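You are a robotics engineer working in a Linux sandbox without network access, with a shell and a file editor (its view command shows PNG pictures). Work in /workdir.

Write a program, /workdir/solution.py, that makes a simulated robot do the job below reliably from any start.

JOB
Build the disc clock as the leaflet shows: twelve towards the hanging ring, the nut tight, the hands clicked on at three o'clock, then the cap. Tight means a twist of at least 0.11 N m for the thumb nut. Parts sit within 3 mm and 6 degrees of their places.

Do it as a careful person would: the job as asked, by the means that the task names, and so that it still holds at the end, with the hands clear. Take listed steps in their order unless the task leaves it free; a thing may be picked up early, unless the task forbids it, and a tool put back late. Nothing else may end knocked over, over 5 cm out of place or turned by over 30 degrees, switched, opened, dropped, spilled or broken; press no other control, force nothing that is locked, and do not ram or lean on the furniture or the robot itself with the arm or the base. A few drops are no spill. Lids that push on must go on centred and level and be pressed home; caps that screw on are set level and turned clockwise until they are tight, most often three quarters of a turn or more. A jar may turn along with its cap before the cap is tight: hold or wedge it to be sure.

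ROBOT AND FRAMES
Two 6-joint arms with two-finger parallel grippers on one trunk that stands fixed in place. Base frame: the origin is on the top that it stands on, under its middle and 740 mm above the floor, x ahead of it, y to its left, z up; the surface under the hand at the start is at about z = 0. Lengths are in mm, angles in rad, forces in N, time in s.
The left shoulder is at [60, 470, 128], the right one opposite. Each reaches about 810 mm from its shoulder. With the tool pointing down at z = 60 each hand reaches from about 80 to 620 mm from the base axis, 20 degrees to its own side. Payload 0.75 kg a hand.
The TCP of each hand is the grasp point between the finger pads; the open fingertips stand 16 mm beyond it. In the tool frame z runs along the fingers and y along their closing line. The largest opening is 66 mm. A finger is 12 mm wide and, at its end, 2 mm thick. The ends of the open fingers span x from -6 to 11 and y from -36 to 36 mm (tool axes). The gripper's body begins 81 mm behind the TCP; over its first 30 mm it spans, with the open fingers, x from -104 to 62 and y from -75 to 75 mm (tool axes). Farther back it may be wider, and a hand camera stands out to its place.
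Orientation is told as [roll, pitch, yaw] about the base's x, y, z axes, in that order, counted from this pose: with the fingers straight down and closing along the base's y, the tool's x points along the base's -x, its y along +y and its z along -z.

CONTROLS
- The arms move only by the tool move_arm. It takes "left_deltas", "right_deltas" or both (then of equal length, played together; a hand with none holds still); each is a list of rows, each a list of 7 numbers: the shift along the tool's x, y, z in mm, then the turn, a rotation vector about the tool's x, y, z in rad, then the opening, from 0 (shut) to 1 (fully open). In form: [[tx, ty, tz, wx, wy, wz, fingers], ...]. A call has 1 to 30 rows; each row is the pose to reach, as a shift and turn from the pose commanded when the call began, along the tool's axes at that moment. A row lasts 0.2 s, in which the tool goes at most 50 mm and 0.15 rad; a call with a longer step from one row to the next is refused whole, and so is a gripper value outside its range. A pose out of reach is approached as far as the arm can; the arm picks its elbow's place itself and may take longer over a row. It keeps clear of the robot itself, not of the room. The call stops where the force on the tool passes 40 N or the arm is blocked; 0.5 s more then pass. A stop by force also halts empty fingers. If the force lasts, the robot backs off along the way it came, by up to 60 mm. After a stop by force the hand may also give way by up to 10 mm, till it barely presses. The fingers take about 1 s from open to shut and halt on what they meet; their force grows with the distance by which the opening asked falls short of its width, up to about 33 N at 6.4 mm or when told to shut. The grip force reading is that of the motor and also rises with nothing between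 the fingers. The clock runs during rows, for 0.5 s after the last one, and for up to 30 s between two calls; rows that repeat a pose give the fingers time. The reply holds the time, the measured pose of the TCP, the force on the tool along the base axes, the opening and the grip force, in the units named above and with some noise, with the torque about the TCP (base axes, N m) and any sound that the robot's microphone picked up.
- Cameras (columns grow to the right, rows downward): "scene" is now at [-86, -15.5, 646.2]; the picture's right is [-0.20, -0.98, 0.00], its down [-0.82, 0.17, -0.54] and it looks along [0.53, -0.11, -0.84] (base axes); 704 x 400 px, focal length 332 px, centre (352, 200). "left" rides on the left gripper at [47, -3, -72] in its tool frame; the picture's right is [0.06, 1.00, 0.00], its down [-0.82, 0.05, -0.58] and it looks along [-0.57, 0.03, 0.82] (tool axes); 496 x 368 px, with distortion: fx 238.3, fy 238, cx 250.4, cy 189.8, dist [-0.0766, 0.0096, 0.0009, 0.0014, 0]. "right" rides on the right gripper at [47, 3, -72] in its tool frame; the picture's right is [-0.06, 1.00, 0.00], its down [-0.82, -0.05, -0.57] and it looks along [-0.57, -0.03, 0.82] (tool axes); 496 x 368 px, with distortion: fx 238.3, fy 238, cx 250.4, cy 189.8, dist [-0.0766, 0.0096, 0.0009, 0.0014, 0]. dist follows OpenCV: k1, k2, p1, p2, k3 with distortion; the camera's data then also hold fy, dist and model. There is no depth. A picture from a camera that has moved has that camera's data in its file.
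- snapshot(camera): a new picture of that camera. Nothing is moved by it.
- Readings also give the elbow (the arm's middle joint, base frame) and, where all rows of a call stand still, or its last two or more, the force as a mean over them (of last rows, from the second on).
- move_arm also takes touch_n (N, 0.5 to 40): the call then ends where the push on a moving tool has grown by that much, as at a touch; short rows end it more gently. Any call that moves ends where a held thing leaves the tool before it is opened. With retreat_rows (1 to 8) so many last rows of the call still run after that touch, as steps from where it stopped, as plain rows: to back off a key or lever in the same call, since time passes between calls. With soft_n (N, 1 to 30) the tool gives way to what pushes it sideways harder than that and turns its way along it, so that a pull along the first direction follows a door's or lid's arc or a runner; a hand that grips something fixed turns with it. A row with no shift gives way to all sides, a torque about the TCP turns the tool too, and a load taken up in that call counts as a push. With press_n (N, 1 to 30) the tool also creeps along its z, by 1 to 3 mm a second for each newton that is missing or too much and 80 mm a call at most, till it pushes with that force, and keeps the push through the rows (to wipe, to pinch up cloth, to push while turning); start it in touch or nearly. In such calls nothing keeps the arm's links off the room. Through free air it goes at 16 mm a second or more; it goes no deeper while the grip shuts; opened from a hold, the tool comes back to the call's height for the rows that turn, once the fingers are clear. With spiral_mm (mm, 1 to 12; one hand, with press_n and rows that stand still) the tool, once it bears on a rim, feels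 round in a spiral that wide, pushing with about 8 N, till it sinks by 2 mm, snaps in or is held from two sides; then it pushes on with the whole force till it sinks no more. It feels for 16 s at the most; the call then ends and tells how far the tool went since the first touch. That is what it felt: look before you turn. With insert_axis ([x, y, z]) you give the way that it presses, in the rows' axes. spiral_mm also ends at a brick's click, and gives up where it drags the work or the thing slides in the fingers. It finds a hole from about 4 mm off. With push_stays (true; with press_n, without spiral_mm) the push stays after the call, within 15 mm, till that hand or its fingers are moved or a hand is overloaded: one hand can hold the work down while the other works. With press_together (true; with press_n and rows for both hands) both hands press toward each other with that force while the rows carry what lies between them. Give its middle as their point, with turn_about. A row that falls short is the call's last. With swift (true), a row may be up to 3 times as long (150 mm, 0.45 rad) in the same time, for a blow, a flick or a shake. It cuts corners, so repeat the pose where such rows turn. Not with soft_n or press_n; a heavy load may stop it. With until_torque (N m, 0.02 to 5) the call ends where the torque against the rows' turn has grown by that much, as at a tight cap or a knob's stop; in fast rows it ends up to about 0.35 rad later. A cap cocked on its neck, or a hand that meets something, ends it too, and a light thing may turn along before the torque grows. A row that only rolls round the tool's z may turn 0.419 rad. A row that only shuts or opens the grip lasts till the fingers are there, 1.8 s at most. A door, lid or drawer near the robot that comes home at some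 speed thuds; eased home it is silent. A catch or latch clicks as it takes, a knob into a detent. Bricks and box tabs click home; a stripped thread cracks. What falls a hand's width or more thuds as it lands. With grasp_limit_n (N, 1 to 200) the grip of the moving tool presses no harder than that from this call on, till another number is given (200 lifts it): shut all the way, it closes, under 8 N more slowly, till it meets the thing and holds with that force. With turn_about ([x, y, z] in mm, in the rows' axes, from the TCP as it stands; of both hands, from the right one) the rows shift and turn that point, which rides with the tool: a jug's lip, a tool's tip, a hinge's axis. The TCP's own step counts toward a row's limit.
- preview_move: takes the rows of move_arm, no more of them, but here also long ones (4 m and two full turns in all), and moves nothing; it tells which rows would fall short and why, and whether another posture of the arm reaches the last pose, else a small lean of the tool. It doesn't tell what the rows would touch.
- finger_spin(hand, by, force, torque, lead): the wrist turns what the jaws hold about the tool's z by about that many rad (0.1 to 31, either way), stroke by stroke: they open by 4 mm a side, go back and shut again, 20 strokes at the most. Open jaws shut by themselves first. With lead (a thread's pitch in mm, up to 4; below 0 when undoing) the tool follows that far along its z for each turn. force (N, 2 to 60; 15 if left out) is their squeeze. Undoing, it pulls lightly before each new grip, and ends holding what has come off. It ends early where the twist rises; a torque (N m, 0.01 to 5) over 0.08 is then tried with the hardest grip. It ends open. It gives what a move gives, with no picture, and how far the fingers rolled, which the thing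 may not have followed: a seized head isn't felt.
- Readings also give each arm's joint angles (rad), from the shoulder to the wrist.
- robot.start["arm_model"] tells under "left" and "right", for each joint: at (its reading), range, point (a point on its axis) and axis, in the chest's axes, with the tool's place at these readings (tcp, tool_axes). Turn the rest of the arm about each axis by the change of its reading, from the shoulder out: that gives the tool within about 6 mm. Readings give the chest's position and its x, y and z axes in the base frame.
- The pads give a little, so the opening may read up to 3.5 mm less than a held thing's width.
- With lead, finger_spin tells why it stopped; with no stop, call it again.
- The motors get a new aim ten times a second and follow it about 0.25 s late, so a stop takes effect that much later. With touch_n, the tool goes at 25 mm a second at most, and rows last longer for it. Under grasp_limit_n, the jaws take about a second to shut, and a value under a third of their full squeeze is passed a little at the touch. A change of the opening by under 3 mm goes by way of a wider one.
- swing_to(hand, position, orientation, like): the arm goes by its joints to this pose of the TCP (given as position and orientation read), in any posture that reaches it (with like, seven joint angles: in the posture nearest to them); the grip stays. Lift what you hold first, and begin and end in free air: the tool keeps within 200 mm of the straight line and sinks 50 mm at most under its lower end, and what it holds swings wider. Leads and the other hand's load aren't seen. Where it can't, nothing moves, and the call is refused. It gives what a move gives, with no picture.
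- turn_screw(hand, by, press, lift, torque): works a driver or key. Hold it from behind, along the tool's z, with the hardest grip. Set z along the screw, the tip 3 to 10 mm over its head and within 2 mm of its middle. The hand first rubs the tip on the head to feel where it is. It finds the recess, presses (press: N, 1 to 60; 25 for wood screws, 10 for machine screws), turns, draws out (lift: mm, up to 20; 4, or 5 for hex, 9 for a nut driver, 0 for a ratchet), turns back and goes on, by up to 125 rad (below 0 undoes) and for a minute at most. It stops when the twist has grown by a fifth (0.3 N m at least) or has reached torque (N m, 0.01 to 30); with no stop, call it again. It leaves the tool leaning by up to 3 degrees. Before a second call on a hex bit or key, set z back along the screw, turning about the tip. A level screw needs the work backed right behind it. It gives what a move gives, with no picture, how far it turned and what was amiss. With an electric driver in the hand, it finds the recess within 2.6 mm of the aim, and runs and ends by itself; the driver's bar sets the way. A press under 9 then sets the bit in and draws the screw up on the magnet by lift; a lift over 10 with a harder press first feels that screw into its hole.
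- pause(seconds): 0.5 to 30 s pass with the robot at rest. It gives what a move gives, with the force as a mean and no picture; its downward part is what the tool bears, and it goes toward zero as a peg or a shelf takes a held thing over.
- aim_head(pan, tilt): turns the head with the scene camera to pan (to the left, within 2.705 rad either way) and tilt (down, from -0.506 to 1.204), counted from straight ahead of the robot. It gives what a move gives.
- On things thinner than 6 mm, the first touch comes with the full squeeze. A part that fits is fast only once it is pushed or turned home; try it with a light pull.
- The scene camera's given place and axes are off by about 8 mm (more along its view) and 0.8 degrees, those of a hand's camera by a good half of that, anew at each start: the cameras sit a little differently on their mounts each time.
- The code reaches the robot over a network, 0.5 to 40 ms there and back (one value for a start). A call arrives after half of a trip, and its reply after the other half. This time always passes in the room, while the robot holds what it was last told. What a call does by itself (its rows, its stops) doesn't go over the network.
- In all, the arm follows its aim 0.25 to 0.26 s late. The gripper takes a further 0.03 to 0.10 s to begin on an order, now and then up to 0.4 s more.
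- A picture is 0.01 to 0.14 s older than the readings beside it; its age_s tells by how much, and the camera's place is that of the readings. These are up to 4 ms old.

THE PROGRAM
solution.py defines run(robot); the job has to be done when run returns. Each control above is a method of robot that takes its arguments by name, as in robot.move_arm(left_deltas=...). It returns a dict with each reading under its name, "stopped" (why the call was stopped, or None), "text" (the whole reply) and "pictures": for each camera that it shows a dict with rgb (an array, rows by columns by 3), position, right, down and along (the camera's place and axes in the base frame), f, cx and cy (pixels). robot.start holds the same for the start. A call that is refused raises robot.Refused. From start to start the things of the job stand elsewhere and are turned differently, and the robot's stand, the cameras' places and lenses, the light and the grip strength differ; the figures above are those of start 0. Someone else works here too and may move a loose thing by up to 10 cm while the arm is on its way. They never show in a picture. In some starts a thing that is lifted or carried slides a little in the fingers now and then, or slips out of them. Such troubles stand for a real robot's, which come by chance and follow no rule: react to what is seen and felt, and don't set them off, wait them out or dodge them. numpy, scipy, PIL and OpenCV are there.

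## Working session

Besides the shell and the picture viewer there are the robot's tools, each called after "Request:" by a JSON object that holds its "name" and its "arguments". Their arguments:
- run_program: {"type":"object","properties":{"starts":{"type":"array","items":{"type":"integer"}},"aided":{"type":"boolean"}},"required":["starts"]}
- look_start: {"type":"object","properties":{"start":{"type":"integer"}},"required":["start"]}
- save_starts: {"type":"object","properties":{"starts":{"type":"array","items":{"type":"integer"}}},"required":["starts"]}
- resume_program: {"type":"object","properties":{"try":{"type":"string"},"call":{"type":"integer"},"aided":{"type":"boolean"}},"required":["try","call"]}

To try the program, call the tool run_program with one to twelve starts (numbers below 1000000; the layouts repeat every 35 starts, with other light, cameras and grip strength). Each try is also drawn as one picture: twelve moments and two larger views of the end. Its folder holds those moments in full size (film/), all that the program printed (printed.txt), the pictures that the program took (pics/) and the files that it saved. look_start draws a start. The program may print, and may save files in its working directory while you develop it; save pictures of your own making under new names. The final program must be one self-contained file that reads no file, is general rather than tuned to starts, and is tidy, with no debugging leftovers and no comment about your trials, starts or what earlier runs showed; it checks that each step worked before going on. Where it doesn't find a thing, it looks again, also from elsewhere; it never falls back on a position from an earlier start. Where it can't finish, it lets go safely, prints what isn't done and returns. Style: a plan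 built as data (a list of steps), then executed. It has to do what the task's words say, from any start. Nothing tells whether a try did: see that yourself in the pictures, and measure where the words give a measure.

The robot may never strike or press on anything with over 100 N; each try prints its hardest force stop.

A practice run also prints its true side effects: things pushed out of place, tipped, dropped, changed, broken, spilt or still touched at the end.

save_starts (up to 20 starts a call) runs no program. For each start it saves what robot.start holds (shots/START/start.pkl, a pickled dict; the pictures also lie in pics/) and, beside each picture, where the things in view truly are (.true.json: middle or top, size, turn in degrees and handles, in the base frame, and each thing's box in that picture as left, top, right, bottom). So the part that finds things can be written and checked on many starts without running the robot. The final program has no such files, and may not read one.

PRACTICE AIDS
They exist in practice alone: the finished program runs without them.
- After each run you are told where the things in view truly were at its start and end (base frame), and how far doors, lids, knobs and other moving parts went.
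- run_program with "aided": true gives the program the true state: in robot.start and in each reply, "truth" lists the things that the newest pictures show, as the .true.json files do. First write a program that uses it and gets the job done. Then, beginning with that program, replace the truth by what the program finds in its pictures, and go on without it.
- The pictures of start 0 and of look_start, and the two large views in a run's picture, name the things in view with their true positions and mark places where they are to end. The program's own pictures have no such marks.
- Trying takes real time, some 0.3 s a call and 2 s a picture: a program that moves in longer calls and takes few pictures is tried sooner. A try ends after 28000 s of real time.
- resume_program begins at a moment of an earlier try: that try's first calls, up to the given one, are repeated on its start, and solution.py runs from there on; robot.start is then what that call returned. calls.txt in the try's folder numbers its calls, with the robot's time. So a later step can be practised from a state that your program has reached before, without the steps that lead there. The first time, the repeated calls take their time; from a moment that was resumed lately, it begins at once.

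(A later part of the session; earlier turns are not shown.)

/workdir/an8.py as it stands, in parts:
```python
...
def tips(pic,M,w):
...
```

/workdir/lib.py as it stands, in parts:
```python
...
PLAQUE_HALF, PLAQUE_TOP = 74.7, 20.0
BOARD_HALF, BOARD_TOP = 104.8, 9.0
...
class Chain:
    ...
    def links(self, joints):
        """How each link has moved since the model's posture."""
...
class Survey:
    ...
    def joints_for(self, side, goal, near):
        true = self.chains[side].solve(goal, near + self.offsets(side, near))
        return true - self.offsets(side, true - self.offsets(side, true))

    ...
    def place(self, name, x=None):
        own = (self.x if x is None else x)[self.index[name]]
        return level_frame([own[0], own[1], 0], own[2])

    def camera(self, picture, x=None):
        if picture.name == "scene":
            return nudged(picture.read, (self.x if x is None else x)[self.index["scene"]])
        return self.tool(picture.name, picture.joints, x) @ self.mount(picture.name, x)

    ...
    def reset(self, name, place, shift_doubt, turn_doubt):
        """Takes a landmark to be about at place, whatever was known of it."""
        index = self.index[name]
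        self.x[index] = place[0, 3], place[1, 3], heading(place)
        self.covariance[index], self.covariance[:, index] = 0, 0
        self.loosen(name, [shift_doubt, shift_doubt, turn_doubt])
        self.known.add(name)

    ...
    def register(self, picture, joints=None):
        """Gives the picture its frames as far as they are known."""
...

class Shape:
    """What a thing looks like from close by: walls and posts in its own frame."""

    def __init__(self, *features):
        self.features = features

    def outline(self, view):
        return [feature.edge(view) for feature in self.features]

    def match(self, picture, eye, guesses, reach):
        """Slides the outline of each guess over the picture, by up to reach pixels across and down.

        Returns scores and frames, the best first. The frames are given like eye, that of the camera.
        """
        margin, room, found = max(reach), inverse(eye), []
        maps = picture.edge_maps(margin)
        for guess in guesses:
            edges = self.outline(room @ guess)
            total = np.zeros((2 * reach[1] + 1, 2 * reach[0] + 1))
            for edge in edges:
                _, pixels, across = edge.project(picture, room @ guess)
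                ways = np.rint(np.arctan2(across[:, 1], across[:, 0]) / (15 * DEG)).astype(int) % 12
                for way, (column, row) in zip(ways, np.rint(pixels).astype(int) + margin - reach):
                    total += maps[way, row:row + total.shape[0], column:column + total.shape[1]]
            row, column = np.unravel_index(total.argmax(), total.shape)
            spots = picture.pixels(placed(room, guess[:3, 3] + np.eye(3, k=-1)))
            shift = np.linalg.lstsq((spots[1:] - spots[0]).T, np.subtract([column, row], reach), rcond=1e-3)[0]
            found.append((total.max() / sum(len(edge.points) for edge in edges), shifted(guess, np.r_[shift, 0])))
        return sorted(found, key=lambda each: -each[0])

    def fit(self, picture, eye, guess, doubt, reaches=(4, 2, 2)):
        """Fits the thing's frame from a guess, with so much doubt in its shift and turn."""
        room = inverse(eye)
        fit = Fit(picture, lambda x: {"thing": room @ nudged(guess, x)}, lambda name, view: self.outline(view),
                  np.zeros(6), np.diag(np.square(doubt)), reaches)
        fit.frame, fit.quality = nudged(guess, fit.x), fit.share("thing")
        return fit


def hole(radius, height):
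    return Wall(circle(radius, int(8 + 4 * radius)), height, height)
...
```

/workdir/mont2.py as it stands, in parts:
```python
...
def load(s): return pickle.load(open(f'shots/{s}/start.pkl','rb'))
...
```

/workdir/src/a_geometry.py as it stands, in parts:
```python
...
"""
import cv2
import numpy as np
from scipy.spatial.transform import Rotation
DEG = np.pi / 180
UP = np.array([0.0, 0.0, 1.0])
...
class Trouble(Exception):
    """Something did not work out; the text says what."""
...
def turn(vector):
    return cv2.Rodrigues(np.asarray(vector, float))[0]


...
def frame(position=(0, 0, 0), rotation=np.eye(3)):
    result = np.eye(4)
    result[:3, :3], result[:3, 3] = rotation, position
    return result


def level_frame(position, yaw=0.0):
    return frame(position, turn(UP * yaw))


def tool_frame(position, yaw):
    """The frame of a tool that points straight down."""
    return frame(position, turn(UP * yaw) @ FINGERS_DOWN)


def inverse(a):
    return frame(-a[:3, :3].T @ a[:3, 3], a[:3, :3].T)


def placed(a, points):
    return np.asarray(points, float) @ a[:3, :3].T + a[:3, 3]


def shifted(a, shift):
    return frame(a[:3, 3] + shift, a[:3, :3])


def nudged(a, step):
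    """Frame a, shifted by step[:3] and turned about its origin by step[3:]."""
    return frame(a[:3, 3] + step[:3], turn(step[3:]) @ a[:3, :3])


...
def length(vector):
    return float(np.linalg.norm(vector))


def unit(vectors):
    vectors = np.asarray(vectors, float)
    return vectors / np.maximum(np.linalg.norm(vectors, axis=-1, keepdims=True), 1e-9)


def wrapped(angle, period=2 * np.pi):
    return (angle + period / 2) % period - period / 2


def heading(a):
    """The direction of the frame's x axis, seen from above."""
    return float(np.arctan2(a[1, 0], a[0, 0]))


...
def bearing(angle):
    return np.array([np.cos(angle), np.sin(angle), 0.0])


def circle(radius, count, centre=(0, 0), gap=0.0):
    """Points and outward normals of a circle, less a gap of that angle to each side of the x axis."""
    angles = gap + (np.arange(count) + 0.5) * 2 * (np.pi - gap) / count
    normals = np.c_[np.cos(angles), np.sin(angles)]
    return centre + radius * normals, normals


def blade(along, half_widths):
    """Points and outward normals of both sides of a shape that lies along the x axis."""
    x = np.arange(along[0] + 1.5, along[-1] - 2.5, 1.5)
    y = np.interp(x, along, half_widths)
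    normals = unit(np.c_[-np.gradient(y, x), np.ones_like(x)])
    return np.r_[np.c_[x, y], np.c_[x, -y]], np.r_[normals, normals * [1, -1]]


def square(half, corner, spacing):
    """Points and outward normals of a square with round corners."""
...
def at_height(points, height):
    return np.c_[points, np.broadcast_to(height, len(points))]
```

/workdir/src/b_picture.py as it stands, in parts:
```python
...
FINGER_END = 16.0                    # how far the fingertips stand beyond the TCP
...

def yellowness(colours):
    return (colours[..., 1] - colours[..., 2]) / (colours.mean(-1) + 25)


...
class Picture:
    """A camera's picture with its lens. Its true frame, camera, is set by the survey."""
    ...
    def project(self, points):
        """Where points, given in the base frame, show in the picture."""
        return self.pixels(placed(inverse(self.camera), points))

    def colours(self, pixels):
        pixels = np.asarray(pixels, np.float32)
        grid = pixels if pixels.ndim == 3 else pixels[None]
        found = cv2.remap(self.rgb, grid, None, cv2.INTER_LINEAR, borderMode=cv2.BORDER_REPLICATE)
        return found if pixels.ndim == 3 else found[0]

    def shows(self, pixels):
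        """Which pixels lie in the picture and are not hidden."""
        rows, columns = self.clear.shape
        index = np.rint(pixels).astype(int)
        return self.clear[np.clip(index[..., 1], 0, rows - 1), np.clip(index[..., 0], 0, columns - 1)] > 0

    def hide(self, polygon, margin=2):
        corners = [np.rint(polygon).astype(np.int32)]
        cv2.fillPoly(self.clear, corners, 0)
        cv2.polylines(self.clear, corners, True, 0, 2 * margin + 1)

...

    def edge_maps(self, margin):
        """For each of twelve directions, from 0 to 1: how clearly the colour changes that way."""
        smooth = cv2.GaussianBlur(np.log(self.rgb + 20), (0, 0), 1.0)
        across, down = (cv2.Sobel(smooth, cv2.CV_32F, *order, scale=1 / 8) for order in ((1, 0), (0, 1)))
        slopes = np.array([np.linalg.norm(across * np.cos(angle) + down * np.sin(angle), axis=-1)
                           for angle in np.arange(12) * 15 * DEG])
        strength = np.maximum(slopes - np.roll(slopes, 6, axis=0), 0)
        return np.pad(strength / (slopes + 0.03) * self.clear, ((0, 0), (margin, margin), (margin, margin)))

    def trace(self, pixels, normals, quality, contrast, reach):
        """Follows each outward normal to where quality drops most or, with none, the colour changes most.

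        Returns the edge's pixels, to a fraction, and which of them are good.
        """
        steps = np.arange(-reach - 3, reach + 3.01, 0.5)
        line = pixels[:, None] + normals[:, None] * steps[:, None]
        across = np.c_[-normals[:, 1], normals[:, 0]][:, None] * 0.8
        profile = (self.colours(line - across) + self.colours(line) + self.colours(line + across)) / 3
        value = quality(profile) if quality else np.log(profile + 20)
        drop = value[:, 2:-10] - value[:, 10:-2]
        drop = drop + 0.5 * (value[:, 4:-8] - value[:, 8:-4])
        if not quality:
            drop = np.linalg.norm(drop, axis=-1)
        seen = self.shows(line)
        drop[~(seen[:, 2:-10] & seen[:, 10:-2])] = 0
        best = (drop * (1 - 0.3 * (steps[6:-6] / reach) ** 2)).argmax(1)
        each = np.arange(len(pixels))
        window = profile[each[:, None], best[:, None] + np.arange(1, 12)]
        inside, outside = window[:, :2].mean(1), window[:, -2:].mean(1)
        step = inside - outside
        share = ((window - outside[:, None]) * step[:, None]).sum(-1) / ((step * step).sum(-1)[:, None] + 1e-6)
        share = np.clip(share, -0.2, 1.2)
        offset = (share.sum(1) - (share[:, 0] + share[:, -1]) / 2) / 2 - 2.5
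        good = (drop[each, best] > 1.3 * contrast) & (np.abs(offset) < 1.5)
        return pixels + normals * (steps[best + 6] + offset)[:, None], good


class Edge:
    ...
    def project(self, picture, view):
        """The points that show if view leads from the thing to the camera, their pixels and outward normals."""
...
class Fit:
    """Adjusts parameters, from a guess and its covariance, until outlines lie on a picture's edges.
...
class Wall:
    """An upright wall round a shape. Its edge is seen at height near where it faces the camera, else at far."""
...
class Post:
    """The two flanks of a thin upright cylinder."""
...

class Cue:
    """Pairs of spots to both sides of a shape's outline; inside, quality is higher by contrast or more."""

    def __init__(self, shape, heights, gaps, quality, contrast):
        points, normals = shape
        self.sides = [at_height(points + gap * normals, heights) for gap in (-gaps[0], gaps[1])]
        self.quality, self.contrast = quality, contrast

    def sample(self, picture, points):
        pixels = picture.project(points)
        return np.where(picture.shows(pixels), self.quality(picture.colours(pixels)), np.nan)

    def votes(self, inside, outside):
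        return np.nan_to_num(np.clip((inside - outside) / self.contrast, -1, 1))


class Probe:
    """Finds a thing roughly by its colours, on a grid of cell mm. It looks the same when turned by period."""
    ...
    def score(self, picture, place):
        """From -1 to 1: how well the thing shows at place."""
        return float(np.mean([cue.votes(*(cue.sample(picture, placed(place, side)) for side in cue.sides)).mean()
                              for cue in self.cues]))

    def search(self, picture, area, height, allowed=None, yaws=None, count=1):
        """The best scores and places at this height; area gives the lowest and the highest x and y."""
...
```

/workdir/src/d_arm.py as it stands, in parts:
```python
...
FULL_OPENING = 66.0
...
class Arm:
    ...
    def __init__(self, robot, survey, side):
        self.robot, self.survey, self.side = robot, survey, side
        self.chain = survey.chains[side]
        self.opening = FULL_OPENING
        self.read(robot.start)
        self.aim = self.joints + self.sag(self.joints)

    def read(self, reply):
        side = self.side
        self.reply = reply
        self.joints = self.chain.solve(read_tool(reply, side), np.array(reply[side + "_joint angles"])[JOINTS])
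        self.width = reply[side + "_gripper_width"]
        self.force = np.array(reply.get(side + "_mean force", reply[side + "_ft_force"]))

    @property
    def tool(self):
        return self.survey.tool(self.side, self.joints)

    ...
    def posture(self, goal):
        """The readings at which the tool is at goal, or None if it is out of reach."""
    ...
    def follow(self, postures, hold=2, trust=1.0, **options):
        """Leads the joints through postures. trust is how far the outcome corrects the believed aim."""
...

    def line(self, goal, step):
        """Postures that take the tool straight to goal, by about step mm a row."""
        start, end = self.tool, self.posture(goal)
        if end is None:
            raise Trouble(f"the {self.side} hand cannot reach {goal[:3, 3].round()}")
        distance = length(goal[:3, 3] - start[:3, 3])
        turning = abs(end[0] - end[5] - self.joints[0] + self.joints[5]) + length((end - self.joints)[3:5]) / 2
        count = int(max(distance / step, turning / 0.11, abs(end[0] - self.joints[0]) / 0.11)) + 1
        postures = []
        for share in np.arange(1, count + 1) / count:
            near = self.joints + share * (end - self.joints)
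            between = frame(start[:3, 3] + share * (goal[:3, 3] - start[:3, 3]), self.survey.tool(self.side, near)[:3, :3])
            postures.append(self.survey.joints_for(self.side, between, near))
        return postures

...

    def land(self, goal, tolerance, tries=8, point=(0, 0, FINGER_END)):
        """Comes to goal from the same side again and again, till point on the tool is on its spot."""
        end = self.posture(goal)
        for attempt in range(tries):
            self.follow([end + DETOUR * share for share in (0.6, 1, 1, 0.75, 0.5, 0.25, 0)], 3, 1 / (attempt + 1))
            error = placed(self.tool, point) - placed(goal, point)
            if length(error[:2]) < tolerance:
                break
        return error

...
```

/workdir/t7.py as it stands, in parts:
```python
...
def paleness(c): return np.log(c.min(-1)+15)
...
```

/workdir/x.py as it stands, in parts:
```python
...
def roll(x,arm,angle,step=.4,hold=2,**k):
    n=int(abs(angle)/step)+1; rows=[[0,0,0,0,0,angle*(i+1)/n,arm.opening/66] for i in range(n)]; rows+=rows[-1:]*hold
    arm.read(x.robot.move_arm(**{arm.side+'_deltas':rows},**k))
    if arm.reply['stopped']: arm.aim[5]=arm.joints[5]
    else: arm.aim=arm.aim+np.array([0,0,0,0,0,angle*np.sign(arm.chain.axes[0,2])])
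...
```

```bash
cd /workdir && python3 - <<'E'
p='/workdir/src/a_geometry.py'; s=open(p).read()
s=s.replace("import cv2\n","from dataclasses import dataclass\nfrom functools import cached_property\n\nimport cv2\n")
s=s.replace('''def nudged(a, step):''','''def raised(a, height):
    """Frame a, lifted to this height if it is lower."""
    return shifted(a, UP * max(0.0, height - a[2, 3]))


def turned(a, angle):
    """Frame a, turned about its own z axis."""
    return a @ level_frame((0, 0, 0), angle)


def nudged(a, step):''')
s=s.replace('''def unit(vectors):''','''def apart(points, spot):
    """The distance from spot, seen from above."""
    return np.linalg.norm(np.asarray(points)[..., :2] - spot[:2], axis=-1)


def unit(vectors):''')
s=s.replace('''def blade(along, half_widths):
    """Points and outward normals of both sides of a shape that lies along the x axis."""
    x = np.arange(along[0] + 1.5, along[-1] - 2.5, 1.5)''','''def blade(along, half_widths, spacing):
    """Points and outward normals of both sides of a shape that lies along the x axis."""
    x = np.arange(along[0] + 1.5, along[-1] - 2.5, spacing)''')
open(p,'w').write(s)

p='/workdir/src/b_picture.py'; s=open(p).read()
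old=s[s.index('    def edge_maps(self, margin):'):s.index('    def trace(self, pixels')]
s=s.replace(old,'''    @cached_property
    def edge_maps(self):
        """For each of twelve directions, from 0 to 1: how clearly the colour changes that way."""
        smooth = cv2.GaussianBlur(np.log(self.rgb + 20), (0, 0), 1.0)
        across, down = (cv2.Sobel(smooth, cv2.CV_32F, *order, scale=1 / 8) for order in ((1, 0), (0, 1)))
        slopes = np.array([np.linalg.norm(across * np.cos(angle) + down * np.sin(angle), axis=-1)
                           for angle in np.arange(12) * 15 * DEG], np.float32)
        return np.maximum(slopes - np.roll(slopes, 6, axis=0), 0) / (slopes + 0.03)

    def clutter(self, points):
        """From 0 to 1: how far edges show at these points. What is hidden counts as doubtful."""
        pixels = self.project(points)
        columns, rows = np.clip(np.rint(pixels).astype(int), 0, np.array(self.clear.shape[::-1]) - 1).T
        return float(np.mean(np.where(self.shows(pixels), self.edge_maps[:, rows, columns].max(0), 0.35) ** 2))

''')
s=s.replace('''def yellowness(colours):''','''def paleness(colours):
    return np.log(colours.min(-1) + 15)


def yellowness(colours):''')
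s=s.replace('''class Cue:''','''class Shape:
    """What a thing looks like from close by: walls and posts in its own frame."""

    def __init__(self, *features):
        self.features = features

    def outline(self, view):
        return [feature.edge(view) for feature in self.features]

    def match(self, picture, eye, guesses, reach):
        """Slides the outline of each guess over the picture, by up to reach pixels across and down.

        Returns the frames so found, the best first. They are given like eye, the frame of the camera.
        """
        margin, room, found = max(reach), inverse(eye), []
        maps = np.pad(picture.edge_maps * picture.clear, ((0, 0), (margin, margin), (margin, margin)))
        for guess in guesses:
            edges = self.outline(room @ guess)
            total = np.zeros((2 * reach[1] + 1, 2 * reach[0] + 1))
            for edge in edges:
                _, pixels, across = edge.project(picture, room @ guess)
                ways = np.rint(np.arctan2(across[:, 1], across[:, 0]) / (15 * DEG)).astype(int) % 12
                for way, (column, row) in zip(ways, np.rint(pixels).astype(int) + margin - reach):
                    total += maps[way, row:row + total.shape[0], column:column + total.shape[1]]
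            row, column = np.unravel_index(total.argmax(), total.shape)
            spots = picture.pixels(placed(room, guess[:3, 3] + np.eye(3, k=-1)))
            shift = np.linalg.lstsq((spots[1:] - spots[0]).T, np.subtract([column, row], reach), rcond=1e-3)[0]
            found.append((total.max(), shifted(guess, np.r_[shift, 0])))
        return [guess for _, guess in sorted(found, key=lambda each: -each[0])]

    def fit(self, picture, eye, guesses, reach, doubt, tries=1):
        """Fits the thing's frame from the best matching guesses, with so much doubt in its shift and turn."""
        room, fits = inverse(eye), []
        for guess in self.match(picture, eye, guesses, reach)[:tries]:
            fit = Fit(picture, lambda x: {"thing": room @ nudged(guess, x)}, lambda name, view: self.outline(view),
                      np.zeros(6), np.diag(np.square(doubt)), (4, 2, 2))
            fit.frame, fit.quality = nudged(guess, fit.x), fit.hits["thing"] / max(fit.expected["thing"], 25)
            fits.append(fit)
        return max(fits, key=lambda fit: fit.quality - 0.003 * fit.surprise)


class Cue:''')
open(p,'w').write(s)
E
cat > src/e_parts.py <<'E'


# ---------------------------------------------------------------- the parts

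PAD_MIDDLE = 3.0                     # where along the tool's x a part is held
SPINDLE_TIP = 73.0
DIAL_RADIUS, DIAL_FACE = 60.0, 38.2
STUDS = [50 * bearing(k * np.pi / 2) for k in range(4)]     # the red one, at twelve, comes first
HOUR_BLADE = [7.5, 25, 36], [2.4, 5, 0]
MINUTE_BLADE = [7.5, 38, 55], [2.3, 3.6, 0]


@dataclass(eq=False)
class Part:
    """A part of the clock. Its frame lies in its underside, on its hole, with x along its blade or to twelve."""

    name: str
    shape: Shape
    probe: Probe
    grips: list                      # frames of the tool in the part's frame
    width: float                     # between the fingers
    radius: float
    height: float
    seat: float                      # the height of its underside in the finished clock
    period: float = 0.0              # the turn after which it is the same again; 0 if it is round
    direction: float = 0.0           # of its x axis, counted from the ring
    entry: float = SPINDLE_TIP       # the height at which it first meets the work
    rest: float = 0.0                # the height of the stand on which it may lie
    click: float = 0.0               # the most force that is used to click it home
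    hand: str = "right"


def hole(radius, height):
    return Wall(circle(radius, int(8 + 4 * radius)), height, height)


def grip(tips, degrees, spot=(0, 0, 0), along=PAD_MIDDLE):
    """The tool over spot, with its fingertips at height tips."""
    return tool_frame(spot + UP * (tips + FINGER_END), degrees * DEG) @ frame((-along, 0, 0))


def all_round(tips, along=PAD_MIDDLE):
    return [grip(tips, degrees, along=along) for degrees in range(0, 360, 15)]


def clock_hand(name, outline, bore, quality, contrast, seat, direction):
    return Part(
        name, Shape(Wall(circle(7.45, 28, gap=0.5), 0.3, 8), Wall(blade(*outline, 1.5), 7.3, 8), hole(bore, 8)),
        Probe([Cue(circle(7.5, 6, gap=0.8), 7, (2.5, 5), quality, contrast),
               Cue(blade(*outline, 6), 8, (2.5, 5), quality, contrast)], 2.0, 2 * np.pi),
        [grip(2.5, degrees) for degrees in (0, 180, -20, 20, 160, 200)], width=15, radius=7.5, height=8,
        seat=seat, period=2 * np.pi, direction=direction, rest=17, click=14)


MOVEMENT = Part(
    "movement", Shape(Wall(square(27.75, 3, 3), 1.7, 15), Post(4.0, 22, 38), Post(2.75, 41, 48), Post(1.6, 51, 60)),
    Probe([Cue(square(28, 3, 11), 8, (7, 9), darkness, 0.6)], 4.0, np.pi / 2),
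    [grip(9.5, degrees) for degrees in range(0, 360, 90)], width=56, radius=34, height=16,
    seat=12, period=np.pi / 2, entry=PLAQUE_TOP, click=14)
SPACER = Part(
    "spacer", Shape(Wall(circle(16, 48), 0.8, 8.1), hole(4.45, 9)),
    Probe([Cue(circle(16, 16), 4, (5, 6), darkness, 0.45)], 2.5),
    all_round(2.0), width=32, radius=16, height=8, seat=29)
DIAL = Part(
    "dial", Shape(Wall(circle(DIAL_RADIUS, 100), 0, 1.2), *[Wall(circle(5.3, 16, stud[:2]), 1.2, 10.5) for stud in STUDS]),
    Probe([Cue(circle(DIAL_RADIUS, 24), 0, (4, 7), darkness, 0.5),
           Cue(circle(5.3, 8, STUDS[0][:2]), 8, (3, 5), redness, 0.3)], 2.5, 2 * np.pi),
    [grip(3.2, 90 * k + side, stud) for k, stud in enumerate(STUDS) for side in (-90, 90)],
    width=10.6, radius=DIAL_RADIUS, height=11, seat=37, period=2 * np.pi, rest=29.5, hand="left")
WASHER = Part(
    "washer", Shape(Wall(circle(12.4, 40), 2, 2), hole(4.4, 2)),
    Probe([Cue(circle(12.5, 12), 2, (3.5, 4.5), yellowness, 0.3)], 2.0),
    all_round(-2.0), width=25, radius=12.5, height=2, seat=DIAL_FACE, rest=17)
NUT = Part(
    "nut", Shape(Wall(circle(11.75, 40), 9.3, 9.3), hole(4.25, 9.3)),
    Probe([Cue(circle(12, 12), 8, (3.5, 5), coolness, 0.25), Cue(circle(4, 8), 9, (3.5, 4.5), darkness, 0.4)], 1.5),
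    all_round(2.0, along=1.0), width=23.5, radius=12, height=9.3, seat=40.2)
HOUR_HAND = clock_hand("hour hand", HOUR_BLADE, 2.9, paleness, 0.4, seat=51, direction=-np.pi / 2)
MINUTE_HAND = clock_hand("minute hand", MINUTE_BLADE, 1.9, yellowness, 0.25, seat=60, direction=0)
CAP = Part(
    "cap", Shape(Wall(circle(6.45, 32), 0.3, 9.2)),
    Probe([Cue(circle(6.5, 10), 7, (3, 6), redness, 0.3)], 2.0),
    all_round(3.0), width=13, radius=6.5, height=11.5, seat=69.3, click=18)
E
cat > src/f_room.py <<'E'


# ---------------------------------------------------------------- the room

TABLE = (-40, -560), (480, 420)      # the lowest and the highest x and y at which things are looked for
SIDE_LIMIT = 560.0                   # how far to the left an elbow may swing
LEAFLET_FOOT, LEAFLET_HALF, LEAFLET_TOP = 96.0, 210.0, 265.0
RING = np.array([81.0, 0.0, 0.0])
HAND_POINTS = np.array([[x, side * y, z] for side in (-1, 1) for x, y, z in (
    (3, 36, 16), (5, 58, -30), (-25, 75, -81), (30, 75, -81), (62, 25, -81), (62, 25, -125),
    (-70, 40, -81), (-104, 25, -81), (-104, 25, -125))], float)


def leaflet_cue():
    """The front of the tent card: its foot and the lower parts of its two sides."""
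    rise = np.arange(20, 160, 30.0)
    back = LEAFLET_FOOT * (rise / LEAFLET_TOP - 1)
    points = [(-LEAFLET_FOOT, y) for y in np.linspace(-200, 200, 14)] + [
        (x, side * LEAFLET_HALF) for side in (-1, 1) for x in back]
    normals = [(-1, 0)] * 14 + [(0, side) for side in (-1, 1) for _ in back]
    return Cue((np.array(points), np.array(normals)), np.r_[np.zeros(14), rise, rise], (5, 7), brightness, 0.12)


PROBES = {
    "plaque": Probe([Cue(square(PLAQUE_HALF, 22, 18), 12, (8, 10), purpleness, 0.12)], 4.0, np.pi / 2),
    "board": Probe([Cue(square(BOARD_HALF, 5, 25), 6, (8, 8), warmth, 0.15)], 4.0, np.pi / 2),
    "leaflet": Probe([leaflet_cue()], 3.0),
    "ring": Probe([Cue([half[[0, 1, 2, -3, -2, -1]] for half in circle(10, 14, RING[:2])], 8, (0, 7), yellowness, 0.25)], 2.0),
}


class Room:
    """What is known of the table: where its fixtures are, what is built and what is in the way."""

    def __init__(self, robot, survey):
        self.robot, self.survey = robot, survey
        self.leaflet = None
        self.dial = None             # the dial's frame while it is not on the clock
        self.built = []

    @property
    def plaque(self):
        return self.survey.place("plaque")

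    def seat(self, part):
        """The part's frame in the finished clock."""
        return self.plaque @ level_frame(UP * part.seat, part.direction)

    def glance(self, pan=0.0, tilt=1.12):
        """A picture of the head camera, with the leaflet and what is printed on it hidden."""
        self.robot.aim_head(pan=pan, tilt=tilt)
        picture = Picture("scene", self.robot.snapshot(camera="scene")["pictures"]["scene"])
        self.survey.register(picture)
        if self.leaflet is None:
            (score, place), = PROBES["leaflet"].search(picture, ((250, -300), (560, 300)), 0, yaws=np.arange(-0.3, 0.31, 0.03))
            self.leaflet = place if score > 0.62 else None
        self.hide_leaflet(picture)
        return picture

    def hide_leaflet(self, picture):
        if self.leaflet is not None:
            along, up = np.meshgrid(np.linspace(-1, 1, 22), np.linspace(0, 1, 14))
            face = np.c_[LEAFLET_FOOT * (up.ravel() - 1), LEAFLET_HALF * along.ravel(), LEAFLET_TOP * up.ravel()]
            face = placed(inverse(picture.camera) @ self.leaflet, face)
            face = face[face[:, 2] > 0.6 * np.linalg.norm(face[:, :2], axis=1)]
            if len(face) > 2:
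                picture.hide(cv2.convexHull(picture.pixels(face).astype(np.float32))[:, 0])

    def find_landmark(self, name, picture):
        """Looks for plaque or board all over the picture. Of the ways round, the nearest to the known one is taken."""
        (score, place), = PROBES[name].search(picture, TABLE, 0)
        if score > 0.6:
            before = heading(self.survey.place(name))
            self.survey.reset(name, level_frame(place[:3, 3], before + wrapped(heading(place) - before, np.pi / 2)), 15, 4 * DEG)
        return score > 0.6

    def ring_scores(self, picture):
        return np.array([PROBES["ring"].score(picture, turned(self.plaque, k * np.pi / 2)) for k in range(4)])

    def ground(self, points):
        """The height of what lies under the points."""
        def within(name, half):
            return np.abs(placed(inverse(self.survey.place(name)), points)[..., :2]).max(-1) < half
        height = np.maximum(within("board", BOARD_HALF) * BOARD_TOP, within("plaque", PLAQUE_HALF) * PLAQUE_TOP)
        if DIAL in self.built:
            return np.where(apart(points, self.plaque[:3, 3]) < DIAL_RADIUS, DIAL_FACE, height)
        if MOVEMENT in self.built:
            return np.where(within("plaque", MOVEMENT.width / 2), MOVEMENT.seat + MOVEMENT.height, height)
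        return height

    def may_lie(self, points):
        """Where a loose part can be, as against things that look like one."""
        taken = [((0, 0, 0), 60), (placed(self.plaque, RING), 13)]
        taken += [(chain.shoulder, 105) for chain in self.survey.chains.values()]
        if self.built:
            taken.append((self.plaque[:3, 3], 14 if SPACER in self.built else 30))
        if DIAL in self.built:
            taken += [(stud, 10) for stud in placed(self.seat(DIAL), STUDS)]
        return np.all([apart(points, np.array(spot)) > radius for spot, radius in taken], axis=0)

    def resting(self, part, spot, yaw):
        """The ways in which the part can lie at about this spot: flat, on its stand or against the board's edge."""
        spot = spot * [1, 1, 0]
        around = spot + at_height(circle(5, 8)[0], 0)
        heights = set(self.ground(around).tolist())
        if part.rest and (part is DIAL or BOARD_TOP in heights):
            heights.add(part.rest)
        ways = [level_frame(spot + height * UP, yaw) for height in heights]
        board = self.survey.place("board")
        own = placed(inverse(board), spot)
        beyond = own - np.clip(own, 5 - BOARD_HALF, BOARD_HALF - 5)
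        if 0 < length(beyond) < part.radius + 8 and part is not DIAL:
            axis, tilt = np.cross(UP, board[:3, :3] @ unit(beyond)), 0.3
            for _ in range(4):
                tilt = np.arctan2(BOARD_TOP, max(length(beyond) - 7, 0) + part.radius * np.cos(tilt))
            ways += [nudged(level_frame(spot, yaw), np.r_[UP * part.radius * np.sin(angle), axis * angle])
                     for angle in tilt * np.array([0.7, 0.85, 1, 1.2])]
        return ways

    def clearance(self, arm, joints):
        """The gap between the arm and the tall things: the head's pole, the arms' bases, the leaflet and the wall."""
        points = placed(self.survey.tool(arm.side, joints), HAND_POINTS)
        gaps = [apart(points, np.zeros(2)) - 28, apart(points, arm.chain.shoulder) - 60]
        if self.leaflet is not None:
            x, y, z = placed(inverse(self.leaflet), points).T
            front = unit([LEAFLET_TOP, LEAFLET_FOOT]) @ [-x - LEAFLET_FOOT, z]
            gaps.append(np.max([front, np.abs(y) - LEAFLET_HALF, z - LEAFLET_TOP], axis=0))
        elbow = placed(arm.chain.links(joints)[1], arm.chain.points[2] - [60, 0, 0])
        return min(np.min(gaps), SIDE_LIMIT - elbow[1])

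    def strain(self, arm, goal, roll=0.0):
        """How awkward it is for the arm to stand at goal, if its wrist should be at about this roll."""
        joints = arm.posture(goal)
        if joints is None:
            return np.inf
        return 0.05 * max(0, 30 - self.clearance(arm, joints)) ** 2 + abs(joints[5] - roll) + 30 * max(0, abs(joints[5]) - 2.75)
E
python3 - <<'E'
p='/workdir/src/d_arm.py'; s=open(p).read()
old=s[s.index('    def line(self, goal, step):'):s.index('    def land(self')]
s=s.replace(old,'''    def line(self, goal, step, joints=None):
        """Postures that take the tool straight to goal, by about step mm a row."""
        joints = self.joints if joints is None else joints
        start, end = self.survey.tool(self.side, joints), self.posture(goal)
        if end is None:
            raise Trouble(f"the {self.side} hand cannot reach {goal[:3, 3].round()}")
        change = end - joints
        turning = abs(change[0] - change[5]) + length(change[3:5]) / 2
        count = int(max(length(goal[:3, 3] - start[:3, 3]) / step, turning / 0.11, abs(change[0]) / 0.11)) + 1
        postures = []
        for share in np.arange(1, count + 1) / count:
            near = joints + share * change
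            between = frame(start[:3, 3] + share * (goal[:3, 3] - start[:3, 3]), self.survey.tool(self.side, near)[:3, :3])
            postures.append(self.survey.joints_for(self.side, between, near))
        return postures

    def move(self, postures, **options):
        """Moves through free air."""
        stopped = self.follow(postures, **options)
        if stopped:
            raise Trouble(f"the {self.side} arm was stopped: {stopped}")

    def go(self, goal, step=28.0, **options):
        self.move(self.line(goal, step), **options)

''')
s=s.replace('''        self.force = np.array(reply.get(side + "_mean force", reply[side + "_ft_force"]))
''','''        self.force = np.array(reply.get(side + "_mean force", reply[side + "_ft_force"]))
        self.sounds += "".join(line for line in reply.get("text", "").splitlines() if line.startswith("heard"))
''')
s=s.replace("        self.opening = FULL_OPENING\n","        self.opening, self.sounds = FULL_OPENING, \"\"\n",1)
open(p,'w').write(s)
E
python3 - <<'E'
import pickle
for r in ('019_start8','018_start8','021_start8','010_start20'):
    _,calls=pickle.load(open(f'/workdir/runs/{r}/log.pkl','rb')) if 0 else (0,0)
import sys; sys.path.insert(0,'/workdir')
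from dbg import *
seen=set()
import glob
for f in sorted(glob.glob('/workdir/runs/01*/log.pkl')+glob.glob('/workdir/runs/02*/log.pkl')):
    _,calls=pickle.load(open(f,'rb'))
    for k,a,r in calls:
        for l in r['text'].split('\n'):
            if not l.startswith(('left_','right_','clock','chest','head','left j','right j')) and l[:28] not in seen: seen.add(l[:28]); print(f[14:25],k,l[:330])
E
```

```text
010_start20 snapshot taken
010_start20 move_arm stopped in row 3 (right hand): the force on the tool changed by as much as was asked; the commanded pose now lies on the row's line, as far along as the tool got
010_start8/ move_arm stopped in row 9 (right hand): the force on the tool changed by as much as was asked; the commanded pose now lies on the row's line, as far along as the tool got
011_start8/ move_arm heard: snap
014_start8/ finger_spin fingers rolled: 4.154
014_start8/ finger_spin strokes: 4
014_start8/ finger_spin fingers rolled: 10.996
014_start8/ finger_spin strokes: 8
014_start8/ finger_spin fingers rolled: 15.708
014_start8/ finger_spin strokes: 6
014_start8/ finger_spin fingers rolled: 5.794
014_start8/ finger_spin stopped: the twist at the wrist rose to the torque asked for
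016_start8/ move_arm heard: pop
016_start8/ move_arm stopped in row 20 (right hand): the torque grew by the amount asked; the commanded pose is now the measured one
017_start8/ move_arm stopped in row 12 (right hand): the torque grew by the amount asked; the commanded pose is now the measured one
018_start8/ move_arm stopped in row 4 (right hand): the held thing left the tool; the commanded pose is now the measured one
```

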